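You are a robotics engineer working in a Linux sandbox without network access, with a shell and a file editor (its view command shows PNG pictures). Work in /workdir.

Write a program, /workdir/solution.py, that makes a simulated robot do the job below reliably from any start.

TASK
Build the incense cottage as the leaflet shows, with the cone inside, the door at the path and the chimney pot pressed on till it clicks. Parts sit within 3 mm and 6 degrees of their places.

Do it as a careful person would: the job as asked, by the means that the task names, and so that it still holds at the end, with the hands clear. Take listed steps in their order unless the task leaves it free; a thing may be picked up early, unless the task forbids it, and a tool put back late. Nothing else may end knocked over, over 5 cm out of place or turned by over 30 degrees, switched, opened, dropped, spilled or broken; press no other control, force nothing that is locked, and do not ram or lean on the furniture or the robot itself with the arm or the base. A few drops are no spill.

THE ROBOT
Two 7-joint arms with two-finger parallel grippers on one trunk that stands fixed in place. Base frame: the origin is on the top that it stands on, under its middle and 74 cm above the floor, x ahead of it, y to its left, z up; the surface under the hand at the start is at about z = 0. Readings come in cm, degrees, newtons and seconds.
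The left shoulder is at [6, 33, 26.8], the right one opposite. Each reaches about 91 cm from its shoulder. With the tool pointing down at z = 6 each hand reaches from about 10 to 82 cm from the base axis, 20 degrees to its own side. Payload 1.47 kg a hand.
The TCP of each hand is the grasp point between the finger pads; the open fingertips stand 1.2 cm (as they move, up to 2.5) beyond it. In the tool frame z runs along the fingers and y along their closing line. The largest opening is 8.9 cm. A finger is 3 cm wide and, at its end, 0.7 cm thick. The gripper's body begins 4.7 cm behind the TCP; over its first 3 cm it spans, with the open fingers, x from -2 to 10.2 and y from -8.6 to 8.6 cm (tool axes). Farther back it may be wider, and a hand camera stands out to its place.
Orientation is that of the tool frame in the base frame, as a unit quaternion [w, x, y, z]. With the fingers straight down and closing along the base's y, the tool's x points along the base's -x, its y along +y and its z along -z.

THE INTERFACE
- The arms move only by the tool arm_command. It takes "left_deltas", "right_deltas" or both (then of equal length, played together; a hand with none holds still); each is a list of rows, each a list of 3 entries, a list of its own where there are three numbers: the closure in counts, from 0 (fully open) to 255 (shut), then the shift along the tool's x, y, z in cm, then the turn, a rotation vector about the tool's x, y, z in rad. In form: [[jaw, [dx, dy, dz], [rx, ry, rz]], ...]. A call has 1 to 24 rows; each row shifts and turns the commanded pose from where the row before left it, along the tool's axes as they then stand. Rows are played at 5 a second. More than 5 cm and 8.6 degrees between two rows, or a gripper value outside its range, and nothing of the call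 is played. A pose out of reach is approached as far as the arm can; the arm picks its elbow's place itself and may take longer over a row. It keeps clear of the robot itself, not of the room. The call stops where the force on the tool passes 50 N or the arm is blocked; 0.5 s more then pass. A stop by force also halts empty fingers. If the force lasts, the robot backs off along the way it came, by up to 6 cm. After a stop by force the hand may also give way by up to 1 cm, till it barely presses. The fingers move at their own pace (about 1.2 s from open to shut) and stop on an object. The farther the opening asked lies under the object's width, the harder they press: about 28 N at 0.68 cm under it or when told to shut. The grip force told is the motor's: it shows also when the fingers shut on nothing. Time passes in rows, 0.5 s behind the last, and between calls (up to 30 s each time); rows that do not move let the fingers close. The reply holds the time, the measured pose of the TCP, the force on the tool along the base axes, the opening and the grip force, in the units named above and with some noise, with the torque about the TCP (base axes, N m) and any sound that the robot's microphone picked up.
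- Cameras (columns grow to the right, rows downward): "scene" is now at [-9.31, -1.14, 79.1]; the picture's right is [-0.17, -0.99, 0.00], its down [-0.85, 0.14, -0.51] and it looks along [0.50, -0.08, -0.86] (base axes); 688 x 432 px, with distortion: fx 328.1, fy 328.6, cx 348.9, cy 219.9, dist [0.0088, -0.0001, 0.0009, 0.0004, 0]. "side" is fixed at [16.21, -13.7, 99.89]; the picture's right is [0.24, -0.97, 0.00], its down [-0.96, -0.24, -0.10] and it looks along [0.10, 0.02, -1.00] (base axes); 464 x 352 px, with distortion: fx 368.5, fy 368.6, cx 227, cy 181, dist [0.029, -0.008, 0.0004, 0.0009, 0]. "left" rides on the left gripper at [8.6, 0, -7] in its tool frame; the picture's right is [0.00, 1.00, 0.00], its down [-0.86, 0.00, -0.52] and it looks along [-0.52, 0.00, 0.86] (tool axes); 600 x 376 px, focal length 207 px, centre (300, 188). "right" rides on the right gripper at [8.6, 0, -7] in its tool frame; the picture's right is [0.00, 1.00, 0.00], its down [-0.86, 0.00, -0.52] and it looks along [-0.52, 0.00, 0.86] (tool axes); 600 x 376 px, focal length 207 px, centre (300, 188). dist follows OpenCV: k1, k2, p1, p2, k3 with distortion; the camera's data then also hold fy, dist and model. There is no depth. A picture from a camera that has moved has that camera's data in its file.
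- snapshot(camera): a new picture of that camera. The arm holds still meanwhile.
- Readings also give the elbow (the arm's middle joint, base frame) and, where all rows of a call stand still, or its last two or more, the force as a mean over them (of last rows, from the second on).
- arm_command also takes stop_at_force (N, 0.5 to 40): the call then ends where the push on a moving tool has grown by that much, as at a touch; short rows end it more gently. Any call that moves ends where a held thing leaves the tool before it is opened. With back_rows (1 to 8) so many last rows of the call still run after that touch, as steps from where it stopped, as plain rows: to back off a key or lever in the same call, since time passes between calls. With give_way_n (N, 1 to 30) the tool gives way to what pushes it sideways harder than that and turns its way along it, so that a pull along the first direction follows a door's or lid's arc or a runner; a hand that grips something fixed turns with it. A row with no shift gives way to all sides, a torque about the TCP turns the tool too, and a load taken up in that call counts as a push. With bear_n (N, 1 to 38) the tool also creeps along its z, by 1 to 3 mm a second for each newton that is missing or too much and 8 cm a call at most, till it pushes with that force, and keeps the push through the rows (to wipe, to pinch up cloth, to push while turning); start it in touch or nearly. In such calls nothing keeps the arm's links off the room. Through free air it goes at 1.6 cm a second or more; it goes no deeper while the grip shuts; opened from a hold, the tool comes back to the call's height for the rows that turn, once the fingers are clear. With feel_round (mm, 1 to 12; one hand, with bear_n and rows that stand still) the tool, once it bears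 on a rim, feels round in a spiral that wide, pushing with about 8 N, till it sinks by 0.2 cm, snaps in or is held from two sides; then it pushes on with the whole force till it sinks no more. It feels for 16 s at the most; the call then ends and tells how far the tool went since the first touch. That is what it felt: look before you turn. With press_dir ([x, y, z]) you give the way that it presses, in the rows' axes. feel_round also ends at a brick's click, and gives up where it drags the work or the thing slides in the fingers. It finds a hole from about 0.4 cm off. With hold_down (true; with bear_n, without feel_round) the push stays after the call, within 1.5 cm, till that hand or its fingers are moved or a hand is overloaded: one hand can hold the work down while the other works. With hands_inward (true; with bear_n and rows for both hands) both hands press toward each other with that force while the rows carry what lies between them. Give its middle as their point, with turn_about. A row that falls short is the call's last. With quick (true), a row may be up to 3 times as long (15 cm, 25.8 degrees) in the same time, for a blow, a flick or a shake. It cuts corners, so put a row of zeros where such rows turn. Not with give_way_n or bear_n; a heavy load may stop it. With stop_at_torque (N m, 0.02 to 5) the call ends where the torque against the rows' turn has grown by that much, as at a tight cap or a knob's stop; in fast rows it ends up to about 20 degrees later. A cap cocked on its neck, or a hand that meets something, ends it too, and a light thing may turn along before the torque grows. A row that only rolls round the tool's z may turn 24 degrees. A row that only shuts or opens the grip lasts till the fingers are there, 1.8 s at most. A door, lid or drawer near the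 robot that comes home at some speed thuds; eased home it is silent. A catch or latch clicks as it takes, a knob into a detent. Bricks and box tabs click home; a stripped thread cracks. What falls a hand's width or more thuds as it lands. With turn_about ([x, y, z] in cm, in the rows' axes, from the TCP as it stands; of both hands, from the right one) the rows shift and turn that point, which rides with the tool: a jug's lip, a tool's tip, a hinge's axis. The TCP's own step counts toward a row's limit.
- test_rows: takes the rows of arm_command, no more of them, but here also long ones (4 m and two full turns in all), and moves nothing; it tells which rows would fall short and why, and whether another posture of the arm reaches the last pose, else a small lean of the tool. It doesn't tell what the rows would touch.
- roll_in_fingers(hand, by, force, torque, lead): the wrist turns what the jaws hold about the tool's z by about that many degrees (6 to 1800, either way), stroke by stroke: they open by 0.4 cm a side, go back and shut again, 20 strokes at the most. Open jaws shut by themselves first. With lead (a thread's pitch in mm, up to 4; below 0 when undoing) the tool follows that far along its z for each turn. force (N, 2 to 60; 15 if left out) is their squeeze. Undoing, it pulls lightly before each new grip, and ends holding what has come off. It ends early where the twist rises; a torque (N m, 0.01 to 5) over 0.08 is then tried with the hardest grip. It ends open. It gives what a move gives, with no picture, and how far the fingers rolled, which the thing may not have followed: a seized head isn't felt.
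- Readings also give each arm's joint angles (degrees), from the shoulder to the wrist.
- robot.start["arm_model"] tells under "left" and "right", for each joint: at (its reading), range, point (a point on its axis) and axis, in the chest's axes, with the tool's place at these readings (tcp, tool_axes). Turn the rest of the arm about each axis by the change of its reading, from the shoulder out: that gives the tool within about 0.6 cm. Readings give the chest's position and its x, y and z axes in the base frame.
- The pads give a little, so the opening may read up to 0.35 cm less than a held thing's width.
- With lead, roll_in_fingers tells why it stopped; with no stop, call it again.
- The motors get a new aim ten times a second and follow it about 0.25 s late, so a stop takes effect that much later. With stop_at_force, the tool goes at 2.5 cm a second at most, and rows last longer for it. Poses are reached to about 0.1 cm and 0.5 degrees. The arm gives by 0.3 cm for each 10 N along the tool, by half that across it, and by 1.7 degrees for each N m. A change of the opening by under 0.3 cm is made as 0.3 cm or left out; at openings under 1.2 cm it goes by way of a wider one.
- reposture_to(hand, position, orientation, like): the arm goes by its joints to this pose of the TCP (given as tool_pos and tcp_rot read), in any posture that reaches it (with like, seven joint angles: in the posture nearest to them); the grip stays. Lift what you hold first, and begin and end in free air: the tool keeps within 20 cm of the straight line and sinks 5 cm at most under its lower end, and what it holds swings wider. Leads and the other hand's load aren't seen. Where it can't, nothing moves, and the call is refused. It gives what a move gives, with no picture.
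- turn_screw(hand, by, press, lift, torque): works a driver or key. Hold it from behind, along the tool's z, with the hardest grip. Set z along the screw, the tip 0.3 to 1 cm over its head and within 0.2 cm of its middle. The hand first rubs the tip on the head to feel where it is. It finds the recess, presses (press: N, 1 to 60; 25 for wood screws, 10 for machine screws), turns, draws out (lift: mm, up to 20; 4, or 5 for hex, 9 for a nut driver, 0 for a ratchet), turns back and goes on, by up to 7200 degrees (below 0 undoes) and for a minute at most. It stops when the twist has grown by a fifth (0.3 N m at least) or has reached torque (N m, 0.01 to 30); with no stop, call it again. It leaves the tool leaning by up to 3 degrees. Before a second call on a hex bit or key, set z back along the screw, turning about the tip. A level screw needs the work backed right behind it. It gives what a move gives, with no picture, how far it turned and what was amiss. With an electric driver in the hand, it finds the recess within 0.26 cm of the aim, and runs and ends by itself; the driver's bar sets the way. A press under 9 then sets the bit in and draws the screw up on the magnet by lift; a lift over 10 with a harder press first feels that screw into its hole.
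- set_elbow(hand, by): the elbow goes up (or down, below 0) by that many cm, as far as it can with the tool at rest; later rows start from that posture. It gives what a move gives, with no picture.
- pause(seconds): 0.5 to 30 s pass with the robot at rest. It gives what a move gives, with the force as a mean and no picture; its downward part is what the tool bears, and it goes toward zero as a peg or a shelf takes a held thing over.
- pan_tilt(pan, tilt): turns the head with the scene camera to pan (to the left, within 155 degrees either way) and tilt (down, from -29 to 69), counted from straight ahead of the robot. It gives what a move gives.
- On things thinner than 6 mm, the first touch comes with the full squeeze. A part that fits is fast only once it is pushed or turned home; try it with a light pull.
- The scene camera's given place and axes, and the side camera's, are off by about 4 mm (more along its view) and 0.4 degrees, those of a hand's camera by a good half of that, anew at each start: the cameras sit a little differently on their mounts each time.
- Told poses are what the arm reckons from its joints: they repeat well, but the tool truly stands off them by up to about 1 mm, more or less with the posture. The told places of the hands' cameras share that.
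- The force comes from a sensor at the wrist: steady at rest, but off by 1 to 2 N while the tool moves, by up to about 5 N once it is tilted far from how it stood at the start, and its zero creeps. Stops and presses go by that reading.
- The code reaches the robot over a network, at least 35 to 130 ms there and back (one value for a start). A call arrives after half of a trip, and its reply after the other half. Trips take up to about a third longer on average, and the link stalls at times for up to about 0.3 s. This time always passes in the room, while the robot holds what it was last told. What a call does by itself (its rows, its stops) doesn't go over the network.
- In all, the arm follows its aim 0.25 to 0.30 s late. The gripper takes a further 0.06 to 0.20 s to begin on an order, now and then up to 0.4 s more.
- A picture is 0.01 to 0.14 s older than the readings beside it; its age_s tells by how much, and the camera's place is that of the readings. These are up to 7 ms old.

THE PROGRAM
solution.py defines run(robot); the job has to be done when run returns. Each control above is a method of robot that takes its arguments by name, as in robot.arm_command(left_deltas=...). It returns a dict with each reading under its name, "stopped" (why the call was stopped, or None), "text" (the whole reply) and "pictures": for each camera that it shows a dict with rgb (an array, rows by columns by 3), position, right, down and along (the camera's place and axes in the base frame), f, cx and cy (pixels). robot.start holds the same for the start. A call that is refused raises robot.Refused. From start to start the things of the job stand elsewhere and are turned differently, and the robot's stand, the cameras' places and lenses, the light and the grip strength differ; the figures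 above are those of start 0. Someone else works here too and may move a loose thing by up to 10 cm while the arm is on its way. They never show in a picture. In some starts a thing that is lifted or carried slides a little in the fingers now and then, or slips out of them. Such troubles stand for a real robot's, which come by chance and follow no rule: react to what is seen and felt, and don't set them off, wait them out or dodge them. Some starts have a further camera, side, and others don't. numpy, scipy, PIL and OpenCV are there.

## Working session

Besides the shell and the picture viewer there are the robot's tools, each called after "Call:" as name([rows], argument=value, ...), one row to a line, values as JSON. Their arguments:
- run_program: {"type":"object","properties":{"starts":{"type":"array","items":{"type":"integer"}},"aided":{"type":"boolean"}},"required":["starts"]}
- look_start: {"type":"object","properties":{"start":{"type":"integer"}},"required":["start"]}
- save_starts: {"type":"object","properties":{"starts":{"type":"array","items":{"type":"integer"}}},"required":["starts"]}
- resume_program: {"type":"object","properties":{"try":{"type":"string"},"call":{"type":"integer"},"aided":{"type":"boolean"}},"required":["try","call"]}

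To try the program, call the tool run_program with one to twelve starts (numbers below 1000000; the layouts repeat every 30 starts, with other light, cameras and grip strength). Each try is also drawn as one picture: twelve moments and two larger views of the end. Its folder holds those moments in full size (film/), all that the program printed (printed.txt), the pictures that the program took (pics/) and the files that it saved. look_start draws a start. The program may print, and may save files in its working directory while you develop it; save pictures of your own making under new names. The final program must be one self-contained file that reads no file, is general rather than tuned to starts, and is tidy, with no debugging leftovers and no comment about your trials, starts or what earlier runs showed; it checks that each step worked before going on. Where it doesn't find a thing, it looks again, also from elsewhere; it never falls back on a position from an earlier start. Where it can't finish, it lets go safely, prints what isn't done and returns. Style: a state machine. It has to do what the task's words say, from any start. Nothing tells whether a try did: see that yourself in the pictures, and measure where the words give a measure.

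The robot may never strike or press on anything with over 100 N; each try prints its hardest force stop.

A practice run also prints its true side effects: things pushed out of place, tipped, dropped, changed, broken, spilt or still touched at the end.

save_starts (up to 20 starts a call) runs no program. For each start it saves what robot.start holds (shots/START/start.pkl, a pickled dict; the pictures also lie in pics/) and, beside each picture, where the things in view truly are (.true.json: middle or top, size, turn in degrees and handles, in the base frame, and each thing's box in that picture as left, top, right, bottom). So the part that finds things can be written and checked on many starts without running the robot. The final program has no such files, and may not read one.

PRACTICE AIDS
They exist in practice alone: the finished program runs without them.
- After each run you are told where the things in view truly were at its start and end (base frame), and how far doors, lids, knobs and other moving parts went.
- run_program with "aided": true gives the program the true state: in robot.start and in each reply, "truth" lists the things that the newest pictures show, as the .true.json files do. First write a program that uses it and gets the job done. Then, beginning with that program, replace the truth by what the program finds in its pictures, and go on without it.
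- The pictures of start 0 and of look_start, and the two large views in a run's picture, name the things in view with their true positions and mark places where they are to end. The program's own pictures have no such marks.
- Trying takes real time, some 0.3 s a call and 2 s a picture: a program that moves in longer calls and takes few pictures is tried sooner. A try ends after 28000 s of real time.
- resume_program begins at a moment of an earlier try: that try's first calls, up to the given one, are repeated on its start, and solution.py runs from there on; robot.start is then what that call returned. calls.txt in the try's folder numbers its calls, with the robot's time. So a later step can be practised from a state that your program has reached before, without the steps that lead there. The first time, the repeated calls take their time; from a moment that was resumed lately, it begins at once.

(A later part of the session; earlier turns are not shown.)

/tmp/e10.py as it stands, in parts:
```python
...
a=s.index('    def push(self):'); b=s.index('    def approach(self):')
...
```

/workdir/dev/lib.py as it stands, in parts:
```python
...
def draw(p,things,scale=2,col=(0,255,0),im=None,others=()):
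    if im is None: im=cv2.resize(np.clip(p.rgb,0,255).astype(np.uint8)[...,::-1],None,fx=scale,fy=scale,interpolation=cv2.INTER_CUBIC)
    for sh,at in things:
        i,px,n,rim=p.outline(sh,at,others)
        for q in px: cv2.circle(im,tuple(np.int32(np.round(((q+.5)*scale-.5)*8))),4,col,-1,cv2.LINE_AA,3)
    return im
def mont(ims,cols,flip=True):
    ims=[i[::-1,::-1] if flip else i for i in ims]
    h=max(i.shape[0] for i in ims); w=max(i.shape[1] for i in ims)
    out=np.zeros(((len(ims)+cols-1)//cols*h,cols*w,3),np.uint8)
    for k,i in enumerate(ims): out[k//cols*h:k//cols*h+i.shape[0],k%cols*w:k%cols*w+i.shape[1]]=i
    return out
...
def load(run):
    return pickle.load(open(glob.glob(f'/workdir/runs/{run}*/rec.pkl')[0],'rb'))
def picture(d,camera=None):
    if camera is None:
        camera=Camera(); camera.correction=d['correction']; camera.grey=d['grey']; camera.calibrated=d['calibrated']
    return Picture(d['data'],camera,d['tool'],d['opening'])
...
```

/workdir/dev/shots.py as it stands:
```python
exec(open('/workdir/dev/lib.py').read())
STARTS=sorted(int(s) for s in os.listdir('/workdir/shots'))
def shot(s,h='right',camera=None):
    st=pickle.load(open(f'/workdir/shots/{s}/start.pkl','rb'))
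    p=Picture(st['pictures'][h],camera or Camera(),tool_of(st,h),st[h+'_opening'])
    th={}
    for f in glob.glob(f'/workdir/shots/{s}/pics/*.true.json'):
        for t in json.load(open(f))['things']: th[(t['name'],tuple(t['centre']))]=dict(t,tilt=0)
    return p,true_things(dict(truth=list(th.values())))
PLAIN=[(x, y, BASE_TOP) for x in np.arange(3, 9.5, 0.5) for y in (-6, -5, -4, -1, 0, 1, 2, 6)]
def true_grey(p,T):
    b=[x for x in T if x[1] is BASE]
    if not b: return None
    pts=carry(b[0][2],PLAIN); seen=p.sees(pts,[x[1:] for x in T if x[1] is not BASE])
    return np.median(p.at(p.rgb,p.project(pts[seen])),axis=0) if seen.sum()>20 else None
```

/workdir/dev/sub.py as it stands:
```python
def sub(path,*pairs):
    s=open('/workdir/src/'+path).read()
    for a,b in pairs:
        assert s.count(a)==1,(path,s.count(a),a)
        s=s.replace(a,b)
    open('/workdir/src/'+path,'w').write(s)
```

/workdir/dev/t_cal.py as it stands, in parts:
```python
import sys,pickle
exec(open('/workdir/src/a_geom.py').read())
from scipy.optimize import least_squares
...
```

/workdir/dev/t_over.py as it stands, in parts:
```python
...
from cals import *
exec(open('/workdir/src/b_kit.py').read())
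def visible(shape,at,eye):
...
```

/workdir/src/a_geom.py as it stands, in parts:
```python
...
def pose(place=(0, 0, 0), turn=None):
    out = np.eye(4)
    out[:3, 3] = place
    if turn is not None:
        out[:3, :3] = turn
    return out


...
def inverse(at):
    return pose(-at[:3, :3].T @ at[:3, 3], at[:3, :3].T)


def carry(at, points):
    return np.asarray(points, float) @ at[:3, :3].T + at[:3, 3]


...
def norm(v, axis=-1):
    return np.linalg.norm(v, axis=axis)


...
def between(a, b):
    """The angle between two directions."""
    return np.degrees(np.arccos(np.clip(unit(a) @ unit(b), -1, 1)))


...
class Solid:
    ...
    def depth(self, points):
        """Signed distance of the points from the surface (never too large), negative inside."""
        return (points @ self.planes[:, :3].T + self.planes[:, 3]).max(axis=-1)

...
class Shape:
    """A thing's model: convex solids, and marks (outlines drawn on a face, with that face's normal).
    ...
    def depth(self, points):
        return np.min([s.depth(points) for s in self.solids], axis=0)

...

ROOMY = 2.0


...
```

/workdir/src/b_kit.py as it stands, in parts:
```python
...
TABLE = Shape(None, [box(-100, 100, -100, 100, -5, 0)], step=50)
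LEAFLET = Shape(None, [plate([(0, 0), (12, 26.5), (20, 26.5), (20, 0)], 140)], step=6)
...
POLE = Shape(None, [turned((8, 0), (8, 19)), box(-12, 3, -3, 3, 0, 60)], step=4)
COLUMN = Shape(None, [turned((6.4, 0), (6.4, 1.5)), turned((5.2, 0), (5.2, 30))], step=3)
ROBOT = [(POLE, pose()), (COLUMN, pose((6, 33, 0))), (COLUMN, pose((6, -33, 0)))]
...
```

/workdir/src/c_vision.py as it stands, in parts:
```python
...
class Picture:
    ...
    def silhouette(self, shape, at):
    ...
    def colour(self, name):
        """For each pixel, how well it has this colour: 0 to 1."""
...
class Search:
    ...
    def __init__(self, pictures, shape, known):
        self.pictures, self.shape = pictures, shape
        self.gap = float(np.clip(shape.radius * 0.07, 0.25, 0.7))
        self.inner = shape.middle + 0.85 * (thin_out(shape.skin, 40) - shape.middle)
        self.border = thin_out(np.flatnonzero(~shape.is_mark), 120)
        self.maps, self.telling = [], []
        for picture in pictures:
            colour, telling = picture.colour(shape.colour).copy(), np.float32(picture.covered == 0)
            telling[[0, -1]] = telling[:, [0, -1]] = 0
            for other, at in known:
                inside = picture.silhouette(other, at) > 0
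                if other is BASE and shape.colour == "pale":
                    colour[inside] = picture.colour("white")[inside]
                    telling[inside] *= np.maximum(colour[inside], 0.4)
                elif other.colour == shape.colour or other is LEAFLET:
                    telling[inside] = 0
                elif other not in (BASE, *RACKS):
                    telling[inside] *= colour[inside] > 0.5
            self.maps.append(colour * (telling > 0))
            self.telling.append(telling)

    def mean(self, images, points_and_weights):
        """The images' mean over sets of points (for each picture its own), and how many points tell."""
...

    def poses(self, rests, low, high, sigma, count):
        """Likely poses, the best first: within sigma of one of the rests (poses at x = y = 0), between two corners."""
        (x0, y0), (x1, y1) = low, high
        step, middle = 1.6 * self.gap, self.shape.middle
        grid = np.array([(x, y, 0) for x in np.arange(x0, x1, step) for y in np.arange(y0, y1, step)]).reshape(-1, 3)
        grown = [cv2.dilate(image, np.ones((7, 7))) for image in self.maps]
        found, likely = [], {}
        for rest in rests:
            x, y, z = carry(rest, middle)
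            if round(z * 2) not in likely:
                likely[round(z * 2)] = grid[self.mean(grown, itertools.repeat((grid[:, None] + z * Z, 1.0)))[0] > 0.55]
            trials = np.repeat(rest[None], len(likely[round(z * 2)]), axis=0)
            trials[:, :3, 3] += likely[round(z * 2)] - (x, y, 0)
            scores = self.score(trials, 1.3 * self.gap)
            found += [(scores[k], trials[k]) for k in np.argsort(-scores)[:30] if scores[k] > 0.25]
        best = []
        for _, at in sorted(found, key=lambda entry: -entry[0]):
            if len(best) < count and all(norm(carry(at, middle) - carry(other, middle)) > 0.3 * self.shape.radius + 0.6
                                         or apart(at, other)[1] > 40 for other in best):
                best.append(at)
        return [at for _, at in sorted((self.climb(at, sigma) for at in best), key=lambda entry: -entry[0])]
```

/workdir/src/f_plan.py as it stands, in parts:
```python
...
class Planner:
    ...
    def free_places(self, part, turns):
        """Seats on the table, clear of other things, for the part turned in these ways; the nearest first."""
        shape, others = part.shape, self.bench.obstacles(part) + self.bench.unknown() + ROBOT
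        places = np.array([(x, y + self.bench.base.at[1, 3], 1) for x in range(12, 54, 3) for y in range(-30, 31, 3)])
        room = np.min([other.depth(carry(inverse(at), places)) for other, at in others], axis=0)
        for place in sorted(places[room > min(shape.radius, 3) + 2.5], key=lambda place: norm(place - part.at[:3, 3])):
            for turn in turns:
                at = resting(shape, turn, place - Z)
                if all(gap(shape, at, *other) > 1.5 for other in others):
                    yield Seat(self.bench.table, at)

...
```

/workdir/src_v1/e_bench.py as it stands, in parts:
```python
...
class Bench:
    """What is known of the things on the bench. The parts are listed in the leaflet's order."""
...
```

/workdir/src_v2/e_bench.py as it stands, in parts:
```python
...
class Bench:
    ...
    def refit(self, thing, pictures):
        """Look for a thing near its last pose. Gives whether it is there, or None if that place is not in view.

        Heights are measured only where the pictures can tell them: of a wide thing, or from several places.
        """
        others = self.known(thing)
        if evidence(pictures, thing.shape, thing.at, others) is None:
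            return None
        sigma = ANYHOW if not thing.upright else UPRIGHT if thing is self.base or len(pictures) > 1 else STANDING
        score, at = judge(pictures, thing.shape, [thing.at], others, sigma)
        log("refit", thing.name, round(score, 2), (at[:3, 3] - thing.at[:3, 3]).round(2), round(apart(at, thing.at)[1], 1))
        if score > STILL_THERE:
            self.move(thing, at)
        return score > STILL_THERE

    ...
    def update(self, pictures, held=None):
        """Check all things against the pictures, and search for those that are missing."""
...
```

```bash
cd /workdir && cat dev/footer.py dev/resume.py dev/x_drop.py dev/sub.py dev/chk.py dev/ls.sh dev/lg.sh dev/pic.py; ls runs | tail -20; df -h . | tail -1; du -sh runs
```

```text
# ---- development only
import pickle as _pickle, time as _time, traceback as _tb, base64 as _b64
_REC, _CK, _B, _LOG, _NOTE = [], [], [None], [], []
_EL = {}
def log(*a):
    line = " ".join(str(x) for x in a); _LOG.append("    " + line)
    if line[:3].isupper(): _NOTE.append("%d:%s" % (len(_CK) - 1, line[:44]))
def _show(at): return '(%.2f %.2f %.2f yaw %.1f tilt %.1f)'%(*at[:3,3],yaw_of(at),between(at[:3,2],Z))
class _Robot:
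    def __init__(s, robot): s.r, s.n, s.start, s.Refused = robot, 0, robot.start, robot.Refused
    def __getattr__(s, name):
        def call(**a):
            s.n += 1
            r = s.last = getattr(s.r, name)(**a)
            for h in ("left", "right"):
                if h + "_elbow" in r and r[h + "_elbow"][2] < _EL.get(h, 99): _EL[h] = r[h + "_elbow"][2]
            if r.get("right_elbow", [0, 0, 99])[2] < 35 and _EL.get("ck") != len(_CK): _EL["ck"] = len(_CK); log("ELBOW", r["right_elbow"][2], r["right_tool_pos"])
            if r.get("heard"): log("heard", r["heard"]); _NOTE.append(str(r["heard"]))
            if name == "test_rows" and "fall short" in r["text"]: log("unreached", r["text"][:150].replace("\n", " "))
            st = r.get("stopped")
            if st and "as much as" not in st and "it sank" not in st: log("STOP", st.split("):")[-1][:90])
            return r
        return call
_look = Arm.look
def _look2(self):
    p = _look(self); b = _B[0]; r = self.link.robot.last; data = dict(r["pictures"][self.name]); data["rgb"] = np.asarray(data["rgb"], np.uint8)
    _REC.append(dict(data=data, tool=self.tool, opening=self.opening, arm=self.name, state=b.state_name, part=b.part and b.part.name, ck=len(_CK) - 1,
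                     correction=self.camera.correction.copy(), grey=self.camera.grey.copy(), calibrated=self.camera.calibrated, truth=r.get("truth"),
                     in_hand=b.in_hand, things=[(t.name, None if t.at is None else t.at.copy(), getattr(t, "placed", None)) for t in b.bench.things]))
    key = b.part and {"outer end wall": "end wall", "inner end wall": "end wall", "roof": "cottage roof"}.get(b.part.name, b.part.name)
    tr = sorted([t for t in (r.get("truth") or []) if t["name"] == key], key=lambda t: norm(np.array(t["centre"]) - self.tool[:3, 3]))
    log("picture", len(_REC) - 1, *[(t["centre"], t["yaw"], t["tilt"], "in tool", carry(inverse(self.tool), t["centre"]).round(2).tolist()) for t in tr[:1]])
    if b.state_name == "survey" and b.part: _dump()
    return p
def _dump():
    open("log.txt", "w").write("\n".join(_LOG) + "\n")
    _pickle.dump(_REC, open("rec.pkl", "wb")); _pickle.dump(_CK, open("ck.pkl", "wb"))
Arm.look = _look2
def _save(b):
    T = b.bench.things + [b.bench.table]
    return dict(call=b.link.robot.n, state=b.state_name, things=[(None if t.at is None else t.at.tolist(), getattr(t, "placed", None)) for t in b.bench.things], foot=b.bench.leaflet_foot and float(b.bench.leaflet_foot),
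                arms=[(a.aim.tolist(), a.jaw, a.camera.correction.tolist(), a.camera.grey.tolist(), a.camera.calibrated) for a in (b.arm, b.idle_arm)], clicked=b.clicked,
                part=b.part and T.index(b.part), grasp=b.grasp and {k: np.asarray(v).tolist() for k, v in b.grasp.__dict__.items()},
                seat=b.seat and (b.part is not None and b.seat is b.part.seat, T.index(b.seat.host), b.seat.local.tolist()),
                spin=None if b.spin is None else b.spin.tolist(), in_hand=None if b.in_hand is None else b.in_hand.tolist(), gripped=None if b.gripped is None else b.gripped.tolist(), holding=bool(b.holding))
def _restore(b, c):
    A = lambda v: None if v is None else np.array(v); T = b.bench.things + [b.bench.table]
    for t, (at, placed) in zip(T, c["things"]):
        t.at = A(at); t.seen = None if at is None else carry(t.at, t.shape.middle)
        if placed is not None: t.placed = placed
    b.bench.leaflet_foot = c["foot"]
    for a, (aim, a.jaw, co, gr, a.camera.calibrated) in zip((b.arm, b.idle_arm), c["arms"]): a.aim, a.camera.correction, a.camera.grey = A(aim), A(co), A(gr)
    b.clicked = c.get("clicked", False); b.part = c["part"] and T[c["part"]]; b.spin, b.in_hand, b.holding = A(c["spin"]), A(c["in_hand"]), c["holding"]; b.gripped = A(c["gripped"])
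    if c["grasp"]: b.grasp = Grasp.__new__(Grasp); b.grasp.__dict__.update(c["grasp"], tool=A(c["grasp"]["tool"]))
    if c["seat"]: b.seat = b.part.seat if c["seat"][0] else Seat(T[c["seat"][1]], A(c["seat"][2]))
    b.link.robot.n = c["call"]
    for t in b.bench.parts:
        if t.seen is None: t.seen = b.arm.tool[:3, 3]
    return getattr(b, c["state"])
RESUME, HOOK = None, None
def run(robot):
    robot = _Robot(robot)
    if RESUME: robot.start = robot.pause(seconds=0.5)
    b = _B[0] = Builder(robot); t0 = _time.time()
    state = _restore(b, RESUME) if RESUME else b.make_room
    robot.n += bool(RESUME)
    trace = []
    try:
        while state:
            b.state_name = getattr(state, "__name__", None) or state.func.__name__
            _CK.append(_save(b))
            _LOG.append("#%d %.0fs/%.0f/%.0f %s %s %s" % (len(_CK) - 1, b.link.readings["time_s"], _time.time() - t0, _time.process_time(), b.state_name, b.part and b.part.name, b.arm.name))
            if b.state_name in ("survey", "settle", "retry", "examine", "change_hands", "lost") and b.part: _NOTE.append("%d:%s %s" % (len(_CK) - 1, b.state_name, b.part.name[:9]))
            state = HOOK(b, state) if HOOK else state()
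            if b.state_name == "survey":
                for t in b.bench.things:
                    if not getattr(t, "placed", False): log("   ", t.name, None if t.at is None else _show(t.at))
    except Exception:
        print("CRASH", _tb.format_exc()[-900:])
    finally:
        print("; ".join(_NOTE)[:900], "| cpu %.0f real %.0f" % (_time.process_time(), _time.time() - t0))
        _dump()
# usage: resume.py run checkpoint [extra.py]
import sys,glob,pickle,subprocess
run=glob.glob('/workdir/runs/%s*'%sys.argv[1])[0]; c=pickle.load(open(run+'/ck.pkl','rb'))[int(sys.argv[2])]
subprocess.run(['/workdir/build.sh']+sys.argv[3:])
open('/workdir/solution.py','a').write('\nRESUME = %r\n'%c)
print(run.split('/')[-1],'call',c['call'],c['state'])

_RNG = np.random.default_rng(SEED if "SEED" in globals() else 0)
_DROPPED = collections.Counter()
def HOOK(b, state):
    if b.state_name == "carry" and b.seat is b.part.seat and _DROPPED[b.part.name] < 1 and any(k in b.part.name for k in DROPS) and b.still_holds():
        _DROPPED[b.part.name] += 1
        rng = np.random.default_rng(int(abs(b.part.at[0, 3]) * 1000))
        way = b.way_to(b.place(b.seat.entry[0]))
        n = rng.integers(1, max(2, int(len(way) * SHARE)) + 1)
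        b.arm.follow(way[:n]); b.arm.set_opening(b.grasp.opening); b.holding = False
        return b.lost
    return state()
DROPS, SHARE = ["cup", "cone", "wall", "roof", "pot", "fir"], 0.6
def sub(path,*pairs):
    s=open('/workdir/src/'+path).read()
    for a,b in pairs:
        assert s.count(a)==1,(path,s.count(a),a)
        s=s.replace(a,b)
    open('/workdir/src/'+path,'w').write(s)
# chk.py run-prefix : errors of the end state, from the last truth of each thing
import sys,pickle,glob,numpy as np
SEATS={'burner cup':[(-3.2,1.4,2.6,None)],'incense cone':[(-3.2,1.4,4.7,None)],'two-window wall':[(-3.2,4.95,5.28,0)],'door wall':[(-3.2,-2.15,5.28,0)],'end wall':[(-7.95,1.4,5.28,90),(1.55,1.4,5.28,90)],'cottage roof':[(-3.2,1.4,12.0,0)],'chimney pot':[(-3.2,1.4,15.9,None)],'short fir':[(7.6,-2.5,4.9,0)],'tall fir':[(6.8,4.0,6.4,0)]}
for run in sorted(glob.glob('/workdir/runs/%s*/rec.pkl'%sys.argv[1])):
    R=pickle.load(open(run,'rb')); last={}
    for d in R:
        names=[t['name'] for t in d['truth'] or []]
        for n in set(names):
            ts=[t for t in d['truth'] if t['name']==n]
            if n!='end wall' or len(ts)==2: last[n]=ts
    b=last['cottage base'][0]; a=np.radians(b['yaw']); Rz=np.array([[np.cos(a),-np.sin(a)],[np.sin(a),np.cos(a)]]); out=[]; worst=0
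    for n,ss in SEATS.items():
        for t in last.get(n,[]):
            e=min(np.linalg.norm(np.array(t['centre'])-(*(b['centre'][:2]+Rz@s[:2]),s[2])) for s in ss); worst=max(worst,e)
            ya=0 if ss[0][3] is None else abs((t['yaw']-b['yaw']-ss[0][3]+90)%180-90)
            if e>0.22 or t['tilt']>2 or ya>3: out.append('%s %.2f tilt %d yaw %d'%(n,e,t['tilt'],ya))
    print(run.split('/')[-2],'worst %.2f'%worst,'pot',last['chimney pot'][0]['centre'][2],out)
#!/bin/sh
# short log: ls.sh run from to
awk -v a=$2 -v b=$3 '/^#/{n=substr($1,2)+0} n>=a&&n<=b' /workdir/runs/$1/log.txt | grep -v "^        \|picture\|refit\|candidate\|    seat \|faces" | sed 's/ right$//; s/array//; s/ [0-9]*s\/[0-9]*\// /' | cut -c1-${W:-130} | awk '/^#/{printf "%s%s", (NR>1?"\n":""), $0; next}{sub(/^ +/,""); printf " | %s", $0}END{print ""}' | grep -v " choose [a-z -]*$\| release [a-z -]*$"
#!/bin/sh
# lg.sh run from to
awk -v a=$2 -v b=$3 '/^#/{n=substr($1,2)+0} n>=a&&n<=b' /workdir/runs/$1/log.txt | grep -v "^        " | sed "s/ right$//; s/'in tool', //" | cut -c1-120
# pic.py run i j k ... : montage of recorded pictures with the known things drawn in
exec(open('/workdir/dev/lib.py').read())
R=load(sys.argv[1]); B=Bench(); ims=[]
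for k in sys.argv[2:]:
    d=R[int(k)]; p=picture(d)
    th=[(t.shape,at) for t,(n,at,_) in zip(B.things,d['things']) if at is not None]
    ims.append(draw(p,th if os.environ.get('D') else [],1))
cv2.imwrite('/tmp/a.png',mont(ims,2))
029_start48
029_start50
034_start50
035_start44
035_start48
035_start51
035_start52
036_start44
036_start48
036_start53
036_start54
036_start55
036_start56
037_start53
038_start53
039_start58
039_start59
039_start60
039_start61
040_start58
/dev/vda        252G  3.4G   78G   5% /
1.4G	runs
```

```bash
cd /workdir && cp -r src src_v5 && cat dev/lib.py dev/ik.py && ls -la runs/039_start59 && W=160 dev/ls.sh 039_start59 165 200; python3 -c "import pyflakes" 
```

```text
"""Loads the sources into one namespace for offline work."""
import glob,json,pickle,sys,time,os
os.chdir('/workdir')
for _f in sorted(glob.glob('/workdir/src/*.py')):
    exec(compile(open(_f).read(),_f,'exec'))
SH={'cottage base':(BASE,0),'door wall':(DOOR_WALL,2),'two-window wall':(WINDOW_WALL,2),'end wall':(END_WALL,2),'tall fir':(TALL_FIR,2),'short fir':(SHORT_FIR,2),'burner cup':(CUP,0),'incense cone':(CONE,0),'cottage roof':(ROOF,0),'chimney pot':(POT,0)}
def truth(s):
    th={}
    for f in glob.glob(f'/workdir/shots/{s%30}/pics/*.true.json'):
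        for t in json.load(open(f))['things']: th[(t['name'],tuple(t['centre']))]=t
    out=[(t['name'],SH[t['name']][0],flat(*t['centre'][:2],SH[t['name']][1],t['yaw'])) for t in th.values() if t['name'] in SH]
    for n,_,at in list(out):
        if n=='two-window wall': out.append(('rack',RACK,shifted(at,[0,0,-2])))
        if n=='short fir': out.append(('rack',RACK,at@pose([0,5.2,-2])))
    return out
def tool_of(r,h):
    w,x,y,z=r[h+'_tcp_rot']; return pose(r[h+'_tool_pos'],Rotation.from_quat([x,y,z,w]).as_matrix())
def draw(p,things,scale=2,col=(0,255,0),im=None,others=()):
    if im is None: im=cv2.resize(np.clip(p.rgb,0,255).astype(np.uint8)[...,::-1],None,fx=scale,fy=scale,interpolation=cv2.INTER_CUBIC)
    for sh,at in things:
        i,px,n,rim=p.outline(sh,at,others)
        for q in px: cv2.circle(im,tuple(np.int32(np.round(((q+.5)*scale-.5)*8))),4,col,-1,cv2.LINE_AA,3)
    return im
def mont(ims,cols,flip=True):
    ims=[i[::-1,::-1] if flip else i for i in ims]
    h=max(i.shape[0] for i in ims); w=max(i.shape[1] for i in ims)
    out=np.zeros(((len(ims)+cols-1)//cols*h,cols*w,3),np.uint8)
    for k,i in enumerate(ims): out[k//cols*h:k//cols*h+i.shape[0],k%cols*w:k%cols*w+i.shape[1]]=i
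    return out
def show(at): return '(%.2f %.2f %.2f yaw %.1f tilt %.1f)'%(*at[:3,3],yaw_of(at),between(at[:3,2],Z))
def load(run):
    return pickle.load(open(glob.glob(f'/workdir/runs/{run}*/rec.pkl')[0],'rb'))
def picture(d,camera=None):
    if camera is None:
        camera=Camera(); camera.correction=d['correction']; camera.grey=d['grey']; camera.calibrated=d['calibrated']
    return Picture(d['data'],camera,d['tool'],d['opening'])
def crop(p,pt,things,half=45,sc=7,extra=(),others=()):
    im=draw(p,things,sc,others=others)
    for pts,col in extra:
        for q in p.project(pts): cv2.circle(im,tuple(np.int32(np.round(((q+.5)*sc-.5)*8))),6,col,-1,cv2.LINE_AA,3)
    c=(p.project(pt)*sc).astype(int); h=half*sc
    return im[max(0,c[1]-h):c[1]+h,max(0,c[0]-h):c[0]+h]
def thing(d,name): return [at for n,at,_ in d['things'] if n==name][0]
def log(*a): pass
SH["wall rack"],SH["panel rack"]=[(r,0) for r in RACKS]
SIZE_MID={CUP:1.1,CONE:1.7,POT:1.25,ROOF:3.6,BASE:1.2,**{r:1.0 for r in RACKS},TALL_FIR:3.975,SHORT_FIR:2.475,WINDOW_WALL:2.875,DOOR_WALL:2.875,END_WALL:2.875}
def true_things(d):
    """upright things of a picture's truth: name, shape, pose"""
    return [(t['name'],SH[t['name']][0],flat(*t['centre'][:2],t['centre'][2]-SIZE_MID[SH[t['name']][0]],t['yaw'])) for t in d['truth'] or [] if t['name'] in SH and t['tilt']<3]
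def calibrated(R):
    d=[d for d in R if d['calibrated'] and d['arm']=='right'][0]
    c=Camera(); c.correction=d['correction']; c.grey=d['grey']; c.calibrated=True; return c
exec(open('/workdir/dev/lib.py').read())
from scipy.optimize import least_squares
M=pickle.load(open('/workdir/shots/16/start.pkl','rb'))['arm_model']['right']
def fk(q):
    T=np.eye(4); pts=[]
    for a,p,ax,v in zip(M['at'],M['point'],M['axis'],q):
        p=np.array(p)+(0,0,26.8); pts.append(carry(T,p)); T=T@pose(p,rot(unit(ax),v-a))@pose(-p)
    return T@pose(np.array(M['tcp'])+(0,0,26.8),np.array(M['tool_axes']).T),pts
def ik(t):
    b=np.degrees(np.arctan2(t[1,3]+33,t[0,3]-6)); best=None
    for r in (-90,90):
        def f(q):
            T,_=fk(q); return np.r_[T[:3,3]-t[:3,3],20*rotvec(T[:3,:3].T@t[:3,:3]),q[2]*0.1]
        s=least_squares(f,[b,-40,0,150,0,80,r])
        if best is None or s.cost<best.cost: best=s
    return best.x
if __name__=='__main__':
  def rep(tag,t):
    q=ik(t); T,p=fk(q); W=t[:3,3]-WRIST*t[:3,2]-(6,-33,26.8)
    print(tag,'r %.1f z %.1f tilt %.0f'%(norm(t[:2,3]-(6,-33)),t[2,3],between(t[:3,2],-Z)),'stretch %.1f wr %.1f'%(norm(W),norm(W[:2])),q[[1,3,4,5]].round(),'d6 %.1f'%norm(p[5]-(6,-33,26.8)))
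  for tilt,r in ((0,17.5),(0,20),(15,12),(15,14),(30,10)):
    for z in (2.5,7,14): rep('lim',pose((6+r,-33,z),rot(Y,tilt)@pointing_down(180)))
  for run in ('027_start12','027_start10','023_start9','023_start27','027_start7','027_start6','027_start2','023_start16'):
    for d in load(run):
        if d['state']=='take' and norm(d['tool'][:2,3]-(6,-33))<19: rep(run+' '+d['part'],d['tool'])
total 103080
drwxr-xr-x  4 agent agent      4096 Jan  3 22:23 .
drwxr-xr-x 81 agent agent      4096 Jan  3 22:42 ..
-rw-r--r--  1 agent agent     14872 Jan  1  1970 calls.txt
-rw-r--r--  1 agent agent    657522 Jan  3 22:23 ck.pkl
drwxr-xr-x  2 agent agent      4096 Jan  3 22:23 film
-rw-r--r--  1 agent agent   1740752 Jan  1  1970 film.png
-rw-r--r--  1 agent agent     44702 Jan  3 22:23 log.txt
drwxr-xr-x  2 agent agent     12288 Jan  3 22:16 pics
-rw-r--r--  1 agent agent      1041 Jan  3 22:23 printed.txt
-rw-r--r--  1 agent agent 102960795 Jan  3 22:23 rec.pkl
-rw-r--r--  1 agent agent     98968 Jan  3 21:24 solution.py
#165 147 take roof | gripped 2.59 [0.8, 0.5, -0.3] [-0.023 -0.072 -0.023]
#166 147 carry roof
#167 147 align roof | in hand 0.91 [ 0.06  0.09 -0.06] [ 0.1 -0.   0.2]
#168 148 insert roof | insert True short [-0.   -0.01 -0.05] []
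#170 148 verify roof
#172 149 plan chimney pot | option 0.0 roof [36. -8. 15.]  tilts 0 0 rolls 100.0 254.0
#173 149 approach chimney pot
#174 149 take chimney pot | gripped 2.34 [-0.3, 0.6, 0.5] [ 0.023 -0.005  0.101]
#175 149 carry chimney pot | heard thud
#176 149 lost chimney pot | LOST chimney pot [ 44.42 -16.36  20.18]
#177 149 survey chimney pot | fallen chimney pot 0 False | fallen chimney pot 0 False | fallen chimney pot 0 False | ELBOW 34.9 [21.05, -29.55, 19.94] | SET elbow [-17.4, -46.99, 38.72] | fallen chimney pot 0 False
#179 1759 survey chimney pot | UNSEATED two-window wall 0.9 0.98 0.24 7.6 | fallen chimney pot 0 False | fallen two-window wall 0 False | fallen chimney pot 0.73 (([ 39.8, -26.5,   1.7]), 121) | fallen two-window wall 0.62 (([ 9.3, 33.8, -0.9]), 143)
#181 2496 examine two-window wall | unreached right hand would fall short: row 5, 6, 7, 8 (row 5: the arm would meet the other arm; short by 1.8 cm and 1.0 degrees; no clear posture reaches th | unreached right hand would fall short: row 4, 5, 6, 7, 8 (row 4: the arm would meet the other arm; short by 1.8 cm and 4.0 degrees; no clear posture reaches | unreached right hand would fall short: row 4, 5, 6, 7, 8 (row 4: the arm would meet the other arm; short by 3.4 cm and 17.0 degrees; no clear posture reache | unreached right hand would fall short: row 5, 6, 7, 8 (row 5: the arm would meet the other arm; short by 5.7 cm and 38.0 degrees; no clear posture reaches t
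#182 2496 plan two-window wall
#183 2497 drag two-window wall
#184 2498 finish two-window wallTraceback (most recent call last):
  File "<string>", line 1, in <module>
    import pyflakes
ModuleNotFoundError: No module named 'pyflakes'
```

```bash
cd /workdir && dev/lg.sh 039_start59 176 179 | grep -v refit | head -90
```

```text
#176 969s/851/149 lost chimney pot
    LOST chimney pot [ 44.42 -16.36  20.18]
#177 972s/852/149 survey chimney pot
    picture 129 ([44.4, -18.3, 1.1], 41.0, 87, [4.22, 7.36, 31.83])
    picture 130 ([44.4, -18.3, 1.1], 41.0, 87, [-1.91, -20.2, 31.89])
    picture 131 ([44.4, -18.3, 1.1], 41.0, 87, [-9.51, 27.86, 31.92])
    seat two-window wall 0.9 0.87 0.21 5.2
    seat outer end wall 0.83 0.89 0.58 14.2
    seat inner end wall 0.95 0.96 0.18 1.4
    seat roof 0.91 0.92 0.14 0.3
    faces []
    fallen chimney pot 0 False
    picture 132 ([44.4, -18.3, 1.1], 41.0, 87, [-0.61, -10.37, 31.96])
    picture 133 ([44.4, -18.3, 1.1], 41.0, 87, [-17.41, 10.57, 31.9])
    seat two-window wall 0.91 0.84 0.47 7.3
    seat outer end wall 0.83 0.82 0.3 6.3
    seat inner end wall 0.96 0.97 0.1 1.0
    seat roof 0.9 0.91 0.14 0.0
    faces []
    fallen chimney pot 0 False
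    picture 134 ([44.4, -18.3, 1.1], 41.0, 87, [4.89, -0.5, 22.86])
    picture 135 ([44.4, -18.3, 1.1], 41.0, 87, [3.72, 1.8, 22.88])
    picture 136 ([44.4, -18.3, 1.1], 41.0, 87, [1.34, 0.79, 22.93])
    picture 137 ([44.4, -18.3, 1.1], 41.0, 87, [1.96, -1.71, 22.88])
    seat two-window wall 0.86 0.87 0.19 5.5
    seat outer end wall 0.79 0.82 0.55 6.2
    seat inner end wall 0.93 0.94 0.08 0.4
    seat roof 0.91 0.91 0.14 0.2
    candidate chimney pot 0.38 [ 44.  -18.4  -0.1]
    faces []
    fallen chimney pot 0 False
    ELBOW 34.9 [21.05, -29.55, 19.94]
    SET elbow [-17.4, -46.99, 38.72]
    picture 138 ([44.4, -18.3, 1.1], 41.0, 87, [25.27, -5.69, 18.87])
    picture 139 ([44.4, -18.3, 1.1], 41.0, 87, [4.58, -10.53, 18.8])
    picture 140 ([44.4, -18.3, 1.1], 41.0, 87, [-17.18, 18.72, 18.92])
    picture 141 ([44.4, -18.3, 1.1], 41.0, 87, [-14.24, 29.55, 18.91])
    seat two-window wall 0.82 0.81 0.4 0.8
    seat outer end wall 0.84 0.85 0.08 1.5
    seat inner end wall 0.9 0.9 0.09 0.7
    seat roof 0.89 0.89 0.13 0.2
    candidate chimney pot 0.4 [ 44.  -18.4  -0.2]
    faces []
    fallen chimney pot 0 False
#178 1126s/2705/1759 choose chimney pot
#179 1126s/2705/1759 survey chimney pot
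    picture 142 ([44.4, -18.3, 1.1], 41.0, 87, [4.44, 7.42, 31.98])
    picture 143 ([44.4, -18.3, 1.1], 41.0, 87, [-1.91, -20.1, 32.0])
    picture 144 ([44.4, -18.3, 1.1], 41.0, 87, [-9.6, 27.62, 31.93])
    UNSEATED two-window wall 0.9 0.98 0.24 7.6
    seat outer end wall 0.9 0.94 0.55 13.6
    seat inner end wall 0.95 0.96 0.12 1.2
    seat roof 0.9 0.92 0.15 0.4
    faces []
    fallen chimney pot 0 False
    picture 145 ([44.4, -18.3, 1.1], 41.0, 87, [-0.51, -10.64, 31.82])
    picture 146 ([44.4, -18.3, 1.1], 41.0, 87, [-17.4, 10.18, 32.03])
    seat outer end wall 0.87 0.93 0.49 8.7
    seat inner end wall 0.96 0.96 0.13 1.2
    seat roof 0.9 0.9 0.15 0.2
    faces []
    fallen two-window wall 0 False
    fallen chimney pot 0.73 (array([ 39.8, -26.5,   1.7]), 121)
    picture 147 ([44.4, -18.3, 1.1], 41.0, 87, [34.61, -8.15, 22.92])
    picture 148 ([44.4, -18.3, 1.1], 41.0, 87, [13.91, 30.93, 22.85])
    picture 149 ([44.4, -18.3, 1.1], 41.0, 87, [-26.92, 13.45, 22.8])
    picture 150 ([44.4, -18.3, 1.1], 41.0, 87, [-13.25, -28.51, 22.88])
    seat outer end wall 0.89 0.88 0.02 0.4
    seat inner end wall 0.92 0.94 0.32 2.6
    seat door wall 0.86 0.85 0.16 1.9
    seat roof 0.91 0.91 0.12 0.2
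    candidate two-window wall 0.27 [ 9.6 27.6  1.8]
    candidate two-window wall 0.27 [10.8 28.9  1.8]
    candidate two-window wall 0.26 [ -3.8 -11.5   2. ]
    candidate two-window wall 0.24 [ -4.  -16.    1.9]
    candidate two-window wall 0.38 [4.7 1.3 1.9]
    candidate two-window wall 0.26 [-3.8 12.2  2.2]
    candidate two-window wall 0.37 [ 12.2 -33.4   2. ]
    faces []
    fallen two-window wall 0.62 (array([ 9.3, 33.8, -0.9]), 143)
```

```bash
cd /workdir && cat > dev/t27.py <<'E'
exec(open('/workdir/dev/lib.py').read())
R=load(sys.argv[1]); ims=[]
for k in sys.argv[3:]:
    d=R[int(k)]; p=picture(d)
    ims.append(draw(p,[],1)); ims.append(np.repeat(np.uint8(255*p.colour(sys.argv[2]))[...,None],3,2))
print(p.camera.grey)
cv2.imwrite('/tmp/a.png',mont(ims,2))
E
python3 dev/t27.py 039_start59 orange 129 135 139
```

```text
[160.48737 159.80157 153.01733]
```

View /tmp/a.png

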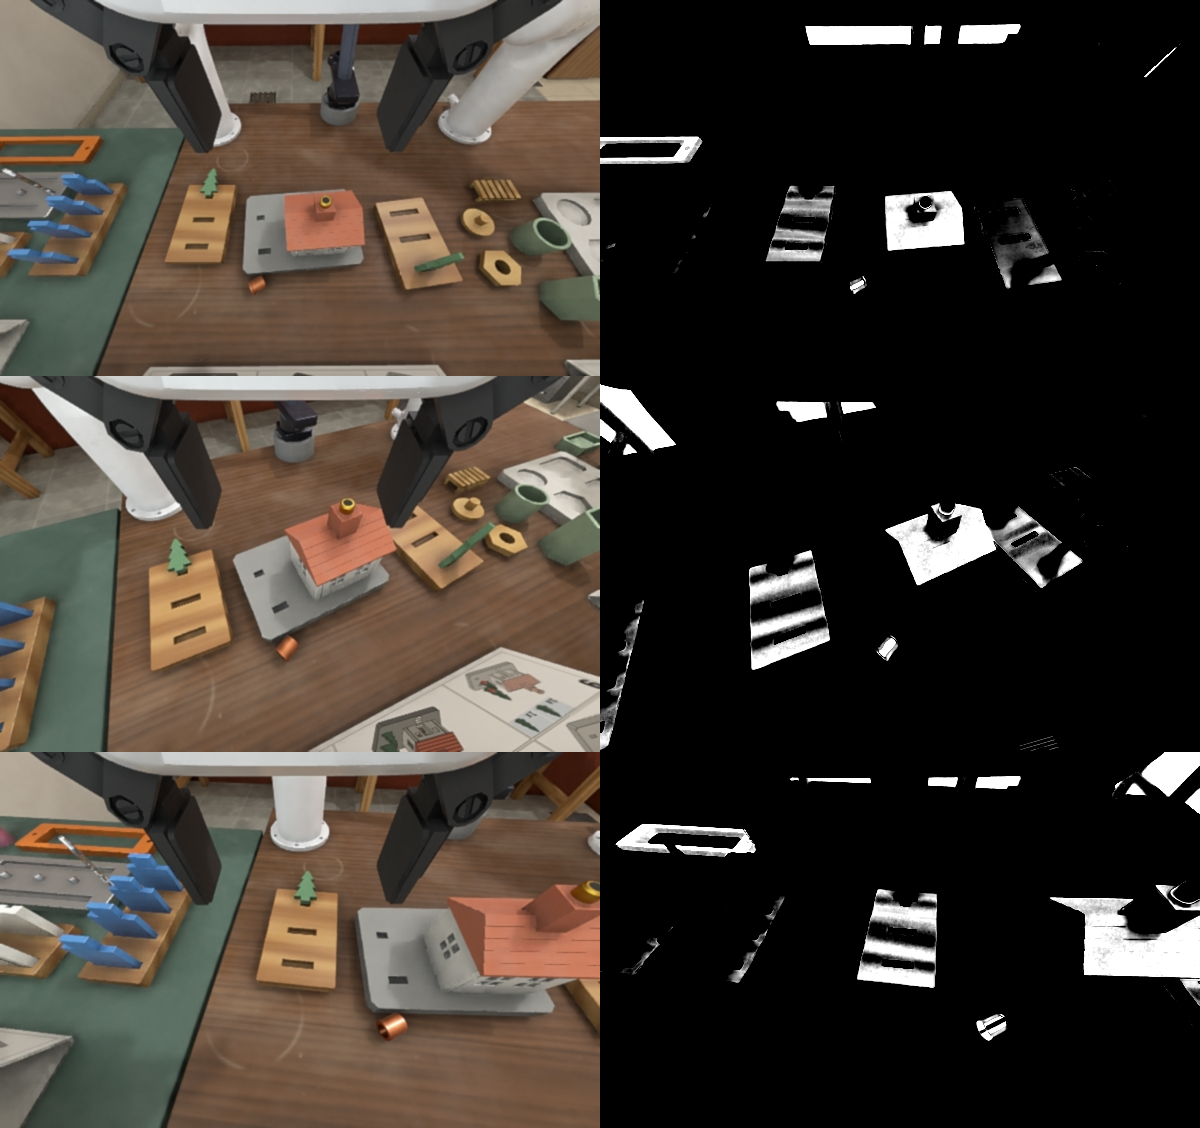

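```bash
cd /workdir && cat dev/t9.py dev/t20.py; ls -la runs/*/rec.pkl | awk '{print $5, $9}' | column -c 200
```

```text
exec(open('/workdir/dev/lib.py').read())
V=len(sys.argv)>2
def log(*a):
    if V: print('     ',*a)
for run in eval(sys.argv[1]):
    R=load(run); cam=calibrated(R)
    ds=list(itertools.takewhile(lambda d:d['part'] is None,R)); P=[picture(d,cam) for d in ds]
    b=Bench(); b.base.at=[d for d in R if d['part']][0]['things'][0][1]; b.find_leaflet(P)
    t0=time.time(); b.update(P); 
    T={}
    for d in ds:
        for n,sh,at in true_things(d): T[(n,tuple(at[:3,3]))]=(sh,at)
    out=[]
    for th in b.things:
        if th.at is None: out.append(th.name+' MISSING'); continue
        e=min([(norm(th.at[:3,3]-at[:3,3]),abs(wrap(yaw_of(th.at)-yaw_of(at),180)) if th.period>10 else 0) for sh,at in T.values() if sh is th.shape] or [(-1,0)])
        out.append('%s %.2f/%.0f(%.2f)'%(th.name[:5],*e,evidence(P,th.shape,th.at,b.known(th)) or 0))
    print(run,len(P),'%.0fs'%(time.time()-t0),' '.join(out))
# colour coverage of every part over all lights
exec(open('/workdir/dev/shots.py').read())
if not os.path.exists('/tmp/cov.pkl'):
    D=[]
    def add(p,T,tag):
        hsv=cv2.cvtColor(np.float32(p.rgb/p.camera.grey/2),cv2.COLOR_RGB2HSV); hsv[...,0]=(hsv[...,0]+30)%360-30; hsv[...,2]*=2
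        for n,sh,at in T:
            if sh.colour is None: continue
            pts=carry(at,sh.middle+0.8*(thin_out(sh.skin,200)-sh.middle)); seen=p.sees(pts,[x[1:] for x in T if x[2] is not at])
            if seen.mean()>0.7: D.append((n,tag,p.at(hsv,p.project(pts[seen])),p.at(p.rgb,p.project(pts[seen]))))
    for s in STARTS:
        for h in ('right','left'):
            p,T=shot(s,h); g=true_grey(p,T)
            if g is not None: p.camera.grey=g; add(p,T,'%d%s'%(s,h[0]))
    for r in sorted(glob.glob('runs/02[0-9]*/rec.pkl')):
        R=pickle.load(open(r,'rb'))
        if not R or R[0]['state']!='find_base' or not R[0]['truth'] or not any(d['calibrated'] for d in R): continue
        cam=calibrated(R)
        for k,d in enumerate(R[:11]): add(picture(d,cam),true_things(d),r[5:16]+'#%d'%k)
    pickle.dump(D,open('/tmp/cov.pkl','wb'))
D=pickle.load(open('/tmp/cov.pkl','rb'))
def cov(name,v):
    return np.max([np.min([np.clip(0.5+np.minimum(x-lo,hi-x)/soft,0,1) for x,(lo,hi),soft in zip(v.T,r,(4,0.1,0.15))],axis=0) for r in COLOURS[name]],axis=0)
if __name__=='__main__':
  for n in SH:
    c=sorted([(cov(SH[n][0].colour,v).mean(),tag,np.median(v,axis=0).round(2).tolist()) for m,tag,v,_ in D if m==n],key=first)
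    if c: print(n,len(c),np.percentile([x[0] for x in c],[0,2,10,50]).round(2),[(t,[round(x,2) for x in m]) for _,t,m in c[:(8 if 'cup' in n else 3)]])bash: column: command not found
```

```bash
cd /workdir && mkdir -p dev/cases && cat > dev/mkcases.py <<'E'
import glob,pickle,itertools,numpy as np,os
KEY={"outer end wall": "end wall", "inner end wall": "end wall", "roof": "cottage roof"}
for f in sorted(glob.glob('/workdir/runs/0[3-9]*/rec.pkl')):
    run=f.split('/')[-2]
    if glob.glob('/workdir/dev/cases/%s*'%run): continue
    try: R=pickle.load(open(f,'rb')); C=pickle.load(open(f.replace('rec.','ck.'),'rb'))
    except Exception as e: print(run,'bad'); continue
    for ck,g in itertools.groupby(R,key=lambda d:d.get('ck')):
        g=list(g)
        if ck and g[0]['state']=='survey' and C[ck-1]['state']=='lost':
            name=g[0]['part']; aim=np.array(C[ck-1]['arms'][0][0])[:3,3]
            tr=[t for d in g for t in d['truth'] or [] if t['name']==KEY.get(name,name)]
            known=[at for n,at,_ in g[0]['things'] if at is not None and KEY.get(n,n)==KEY.get(name,name)]
            tr=[t for t in tr if all(np.linalg.norm(at[:2,3]-t['centre'][:2])>0.6 for at in known)]
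            pickle.dump(dict(pics=g,name=name,seen=aim,foot=C[ck]['foot'],true=tr[-1] if tr else None),open('/workdir/dev/cases/%s_%03d.pkl'%(run,ck),'wb'))
            print(run,ck,name,len(g),tr and (tr[-1]['centre'],tr[-1]['tilt']))
E
python3 dev/mkcases.py
cat > dev/t28.py <<'E'
# regression of the search for fallen parts
exec(open('/workdir/dev/lib.py').read())
V=len(sys.argv)>2
def log(*a):
    if V: print('     ',*a)
for f in sorted(glob.glob('dev/cases/*%s*'%sys.argv[1])):
    c=pickle.load(open(f,'rb')); b=Bench(); b.leaflet_foot=c['foot']
    for t,(n,at,placed) in zip(b.things,c['pics'][0]['things']):
        t.at=at; t.placed=bool(placed); t.seen=None if at is None else carry(at,t.shape.middle)
    part=[p for p in b.parts if p.name==c['name']][0]; part.seen=c['seen']
    P=[picture(d) for d in c['pics']]; t0=time.time()
    for n,reach in ((3,20),(5,20),(9,np.inf),(13,np.inf)):
        b.update(P[:n],None,reach)
        if all(p.at is not None for p in b.parts) or n>=len(P): break
    tr=c['true']
    print(f[10:-4],c['name'],'%d/%d'%(min(n,len(P)),len(P)),'%.0fs'%(time.time()-t0),tr and (tr['centre'],tr['tilt']),
          'NONE' if part.at is None else 'err %.2f tilt %.0f'%(norm(carry(part.at,part.shape.middle)-tr['centre']) if tr else -1,between(part.at[:3,2],Z)),[p.name for p in b.parts if p.at is None and p is not part] or '',flush=True)
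E
```

```text
035_start48 10 burner cup 3 ([32.2, 5.6, 3.1], 180)
035_start52 10 burner cup 3 ([30.1, -10.1, 3.5], 0)
035_start52 31 incense cone 3 ([18.2, -3.7, 0.6], 99)
036_start53 37 outer end wall 3 ([38.3, -32.7, 1.8], 108)
036_start53 45 outer end wall 3 ([38.2, -33.8, 1.7], 111)
039_start58 10 burner cup 3 ([31.7, -5.2, 3.5], 0)
039_start58 27 incense cone 3 ([27.6, -13.8, 0.6], 99)
039_start59 10 burner cup 3 ([13.8, -7.7, 1.1], 0)
039_start59 26 incense cone 3 ([20.0, -10.8, 0.6], 99)
039_start59 52 two-window wall 3 ([38.2, 6.1, 5.7], 0)
039_start59 68 outer end wall 3 ([38.7, -27.8, 5.7], 0)
039_start59 84 inner end wall 3 ([29.6, -28.9, 3.0], 81)
039_start59 120 door wall 3 ([28.7, 8.2, 2.3], 107)
039_start59 160 roof 3 ([46.7, -7.6, 4.7], 19)
039_start59 177 chimney pot 13 ([44.4, -18.3, 1.1], 87)
039_start60 10 burner cup 3 ([29.2, -0.8, 1.1], 0)
039_start60 26 incense cone 3 ([25.5, -8.9, 4.1], 0)
039_start60 43 two-window wall 3 ([32.4, 0.5, 4.2], 90)
039_start60 60 outer end wall 3 ([36.6, -22.4, 6.1], 0)
039_start60 76 inner end wall 3 ([37.0, -21.7, 6.1], 0)
039_start60 92 door wall 3 ([30.8, 1.1, 4.2], 90)
039_start60 118 roof 3 ([50.4, -9.5, 2.5], 122)
039_start60 233 roof 3 ([10.8, 1.4, 2.5], 122)
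039_start61 10 burner cup 3 ([17.8, -14.3, 1.1], 0)
039_start61 26 incense cone 3 ([38.7, 7.5, 0.6], 99)
039_start61 74 two-window wall 3 ([38.4, 9.9, 1.6], 90)
039_start61 92 two-window wall 3 ([13.1, -6.0, 0.5], 90)
039_start61 100 two-window wall 3 ([15.1, -10.6, 0.5], 90)
039_start61 126 outer end wall 3 ([48.3, -31.9, 4.9], 0)
039_start61 142 inner end wall 3 ([39.8, -23.5, 6.1], 0)
039_start61 158 door wall 3 ([19.6, -0.1, 4.2], 90)
039_start61 198 roof 3 ([43.7, -9.7, 4.7], 20)
039_start61 215 chimney pot 5 ([53.9, -13.0, 1.6], 155)
039_start61 235 chimney pot 3 ([54.1, -12.9, 1.3], 180)
```

```bash
cd /workdir && cat > /tmp/e.py <<'E'
exec(open('/workdir/dev/sub.py').read())
sub('c_vision.py',
("""        self.pictures, self.shape = pictures, shape
""","""        self.pictures, self.shape, self.known = pictures, shape, known
"""),
("""                inside = picture.silhouette(other, at) > 0
""","""                inside = picture.silhouette(other, at) > 0
                tinged = other.radius > 3 * shape.radius and colour[inside].sum() > 0.2 * inside.sum()
"""),
("elif other.colour == shape.colour or other is LEAFLET:","elif other.colour == shape.colour or tinged or other is LEAFLET:"),
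('''    def poses(self, rests, low, high, sigma, count):
''','''    def places(self, points):
        """Those of the points where the shape's middle may be: near its colour, and neither in a thing nor in mid-air."""
        grown = [cv2.dilate(image, np.ones((7, 7))) for image in self.maps]
        points = points[self.mean(grown, itertools.repeat((points[:, None], 1.0)))[0] > 0.55]
        room = clearance(points, self.known + [(TABLE, pose())])
        return points[(room > -0.3) & (room < 1.4 * self.shape.radius)]

    def poses(self, rests, low, high, sigma, count):
'''),
("""        grown = [cv2.dilate(image, np.ones((7, 7))) for image in self.maps]
        found, likely""","""        found, likely"""),
("grid[self.mean(grown, itertools.repeat((grid[:, None] + z * Z, 1.0)))[0] > 0.55]","self.places(grid + z * Z)"))
sub('a_geom.py',
('''ROOMY = 2.0
''','''def clearance(points, things):
    """About how far each point is from the nearest of the things."""
    return np.min([shape.depth(carry(inverse(at), points)) for shape, at in things], axis=0)


ROOMY = 2.0
'''))
sub('f_plan.py',("room = np.min([other.depth(carry(inverse(at), places)) for other, at in others], axis=0)","room = clearance(places, others)"))
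sub('b_kit.py',("COLUMN = Shape(None,",'COLUMN = Shape("pale",'))
sub('e_bench.py',
("""        others = self.known(thing)
        poses = Search""","""        others = self.known(thing) + ROBOT
        poses = Search"""))
E
python3 /tmp/e.py && (python3 dev/t28.py start5 > /tmp/o1 & python3 dev/t28.py "start[46]" > /tmp/o2; wait; cat /tmp/o1 /tmp/o2)
```

```text
035_start52_010 burner cup 3/3 5s ([30.1, -10.1, 3.5], 0) err 0.31 tilt 171 
035_start52_031 incense cone 3/3 4s ([18.2, -3.7, 0.6], 99) err 0.58 tilt 84 
036_start53_037 outer end wall 3/3 13s ([38.3, -32.7, 1.8], 108) err 0.16 tilt 108 
036_start53_045 outer end wall 3/3 14s ([38.2, -33.8, 1.7], 111) err 0.14 tilt 111 
039_start58_010 burner cup 3/3 5s ([31.7, -5.2, 3.5], 0) err 0.12 tilt 1 
039_start58_027 incense cone 3/3 4s ([27.6, -13.8, 0.6], 99) err 0.39 tilt 71 
039_start59_010 burner cup 3/3 5s ([13.8, -7.7, 1.1], 0) err 0.10 tilt 172 
039_start59_026 incense cone 3/3 3s ([20.0, -10.8, 0.6], 99) err 0.16 tilt 98 
039_start59_052 two-window wall 3/3 8s ([38.2, 6.1, 5.7], 0) err 0.10 tilt 0 
039_start59_068 outer end wall 3/3 12s ([38.7, -27.8, 5.7], 0) err 0.10 tilt 0 
039_start59_084 inner end wall 3/3 20s ([29.6, -28.9, 3.0], 81) err 0.11 tilt 80 
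039_start59_120 door wall 3/3 7s ([28.7, 8.2, 2.3], 107) err 0.05 tilt 106 
039_start59_160 roof 3/3 8s ([46.7, -7.6, 4.7], 19) NONE 
039_start59_177 chimney pot 9/13 35s ([44.4, -18.3, 1.1], 87) err 56.72 tilt 82 
035_start48_010 burner cup 3/3 6s ([32.2, 5.6, 3.1], 180) err 0.16 tilt 176 
039_start60_010 burner cup 3/3 2s ([29.2, -0.8, 1.1], 0) err 0.99 tilt 0 
039_start60_026 incense cone 3/3 2s ([25.5, -8.9, 4.1], 0) err 0.64 tilt 0 
039_start60_043 two-window wall 3/3 7s ([32.4, 0.5, 4.2], 90) err 0.05 tilt 89 
039_start60_060 outer end wall 3/3 7s ([36.6, -22.4, 6.1], 0) err 0.14 tilt 0 
039_start60_076 inner end wall 3/3 7s ([37.0, -21.7, 6.1], 0) err 0.11 tilt 1 
039_start60_092 door wall 3/3 6s ([30.8, 1.1, 4.2], 90) err 0.11 tilt 90 
039_start60_118 roof 3/3 8s ([50.4, -9.5, 2.5], 122) err 0.15 tilt 123 
039_start60_233 roof 3/3 10s ([10.8, 1.4, 2.5], 122) err 1.38 tilt 119 
039_start61_010 burner cup 3/3 5s ([17.8, -14.3, 1.1], 0) err 0.22 tilt 174 
039_start61_026 incense cone 3/3 4s ([38.7, 7.5, 0.6], 99) err 0.11 tilt 100 
039_start61_074 two-window wall 3/3 6s ([38.4, 9.9, 1.6], 90) err 0.14 tilt 90 
039_start61_092 two-window wall 3/3 20s ([13.1, -6.0, 0.5], 90) err 0.15 tilt 90 
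039_start61_100 two-window wall 3/3 20s ([15.1, -10.6, 0.5], 90) err 0.10 tilt 89 
039_start61_126 outer end wall 3/3 14s ([48.3, -31.9, 4.9], 0) err 0.05 tilt 0 
039_start61_142 inner end wall 3/3 8s ([39.8, -23.5, 6.1], 0) err 0.06 tilt 0 
039_start61_158 door wall 3/3 5s ([19.6, -0.1, 4.2], 90) err 0.13 tilt 89 
039_start61_198 roof 3/3 7s ([43.7, -9.7, 4.7], 20) err 0.49 tilt 14 
039_start61_215 chimney pot 3/5 5s ([53.9, -13.0, 1.6], 155) err 0.08 tilt 29 
039_start61_235 chimney pot 3/3 5s ([54.1, -12.9, 1.3], 180) err 0.13 tilt 174 
```

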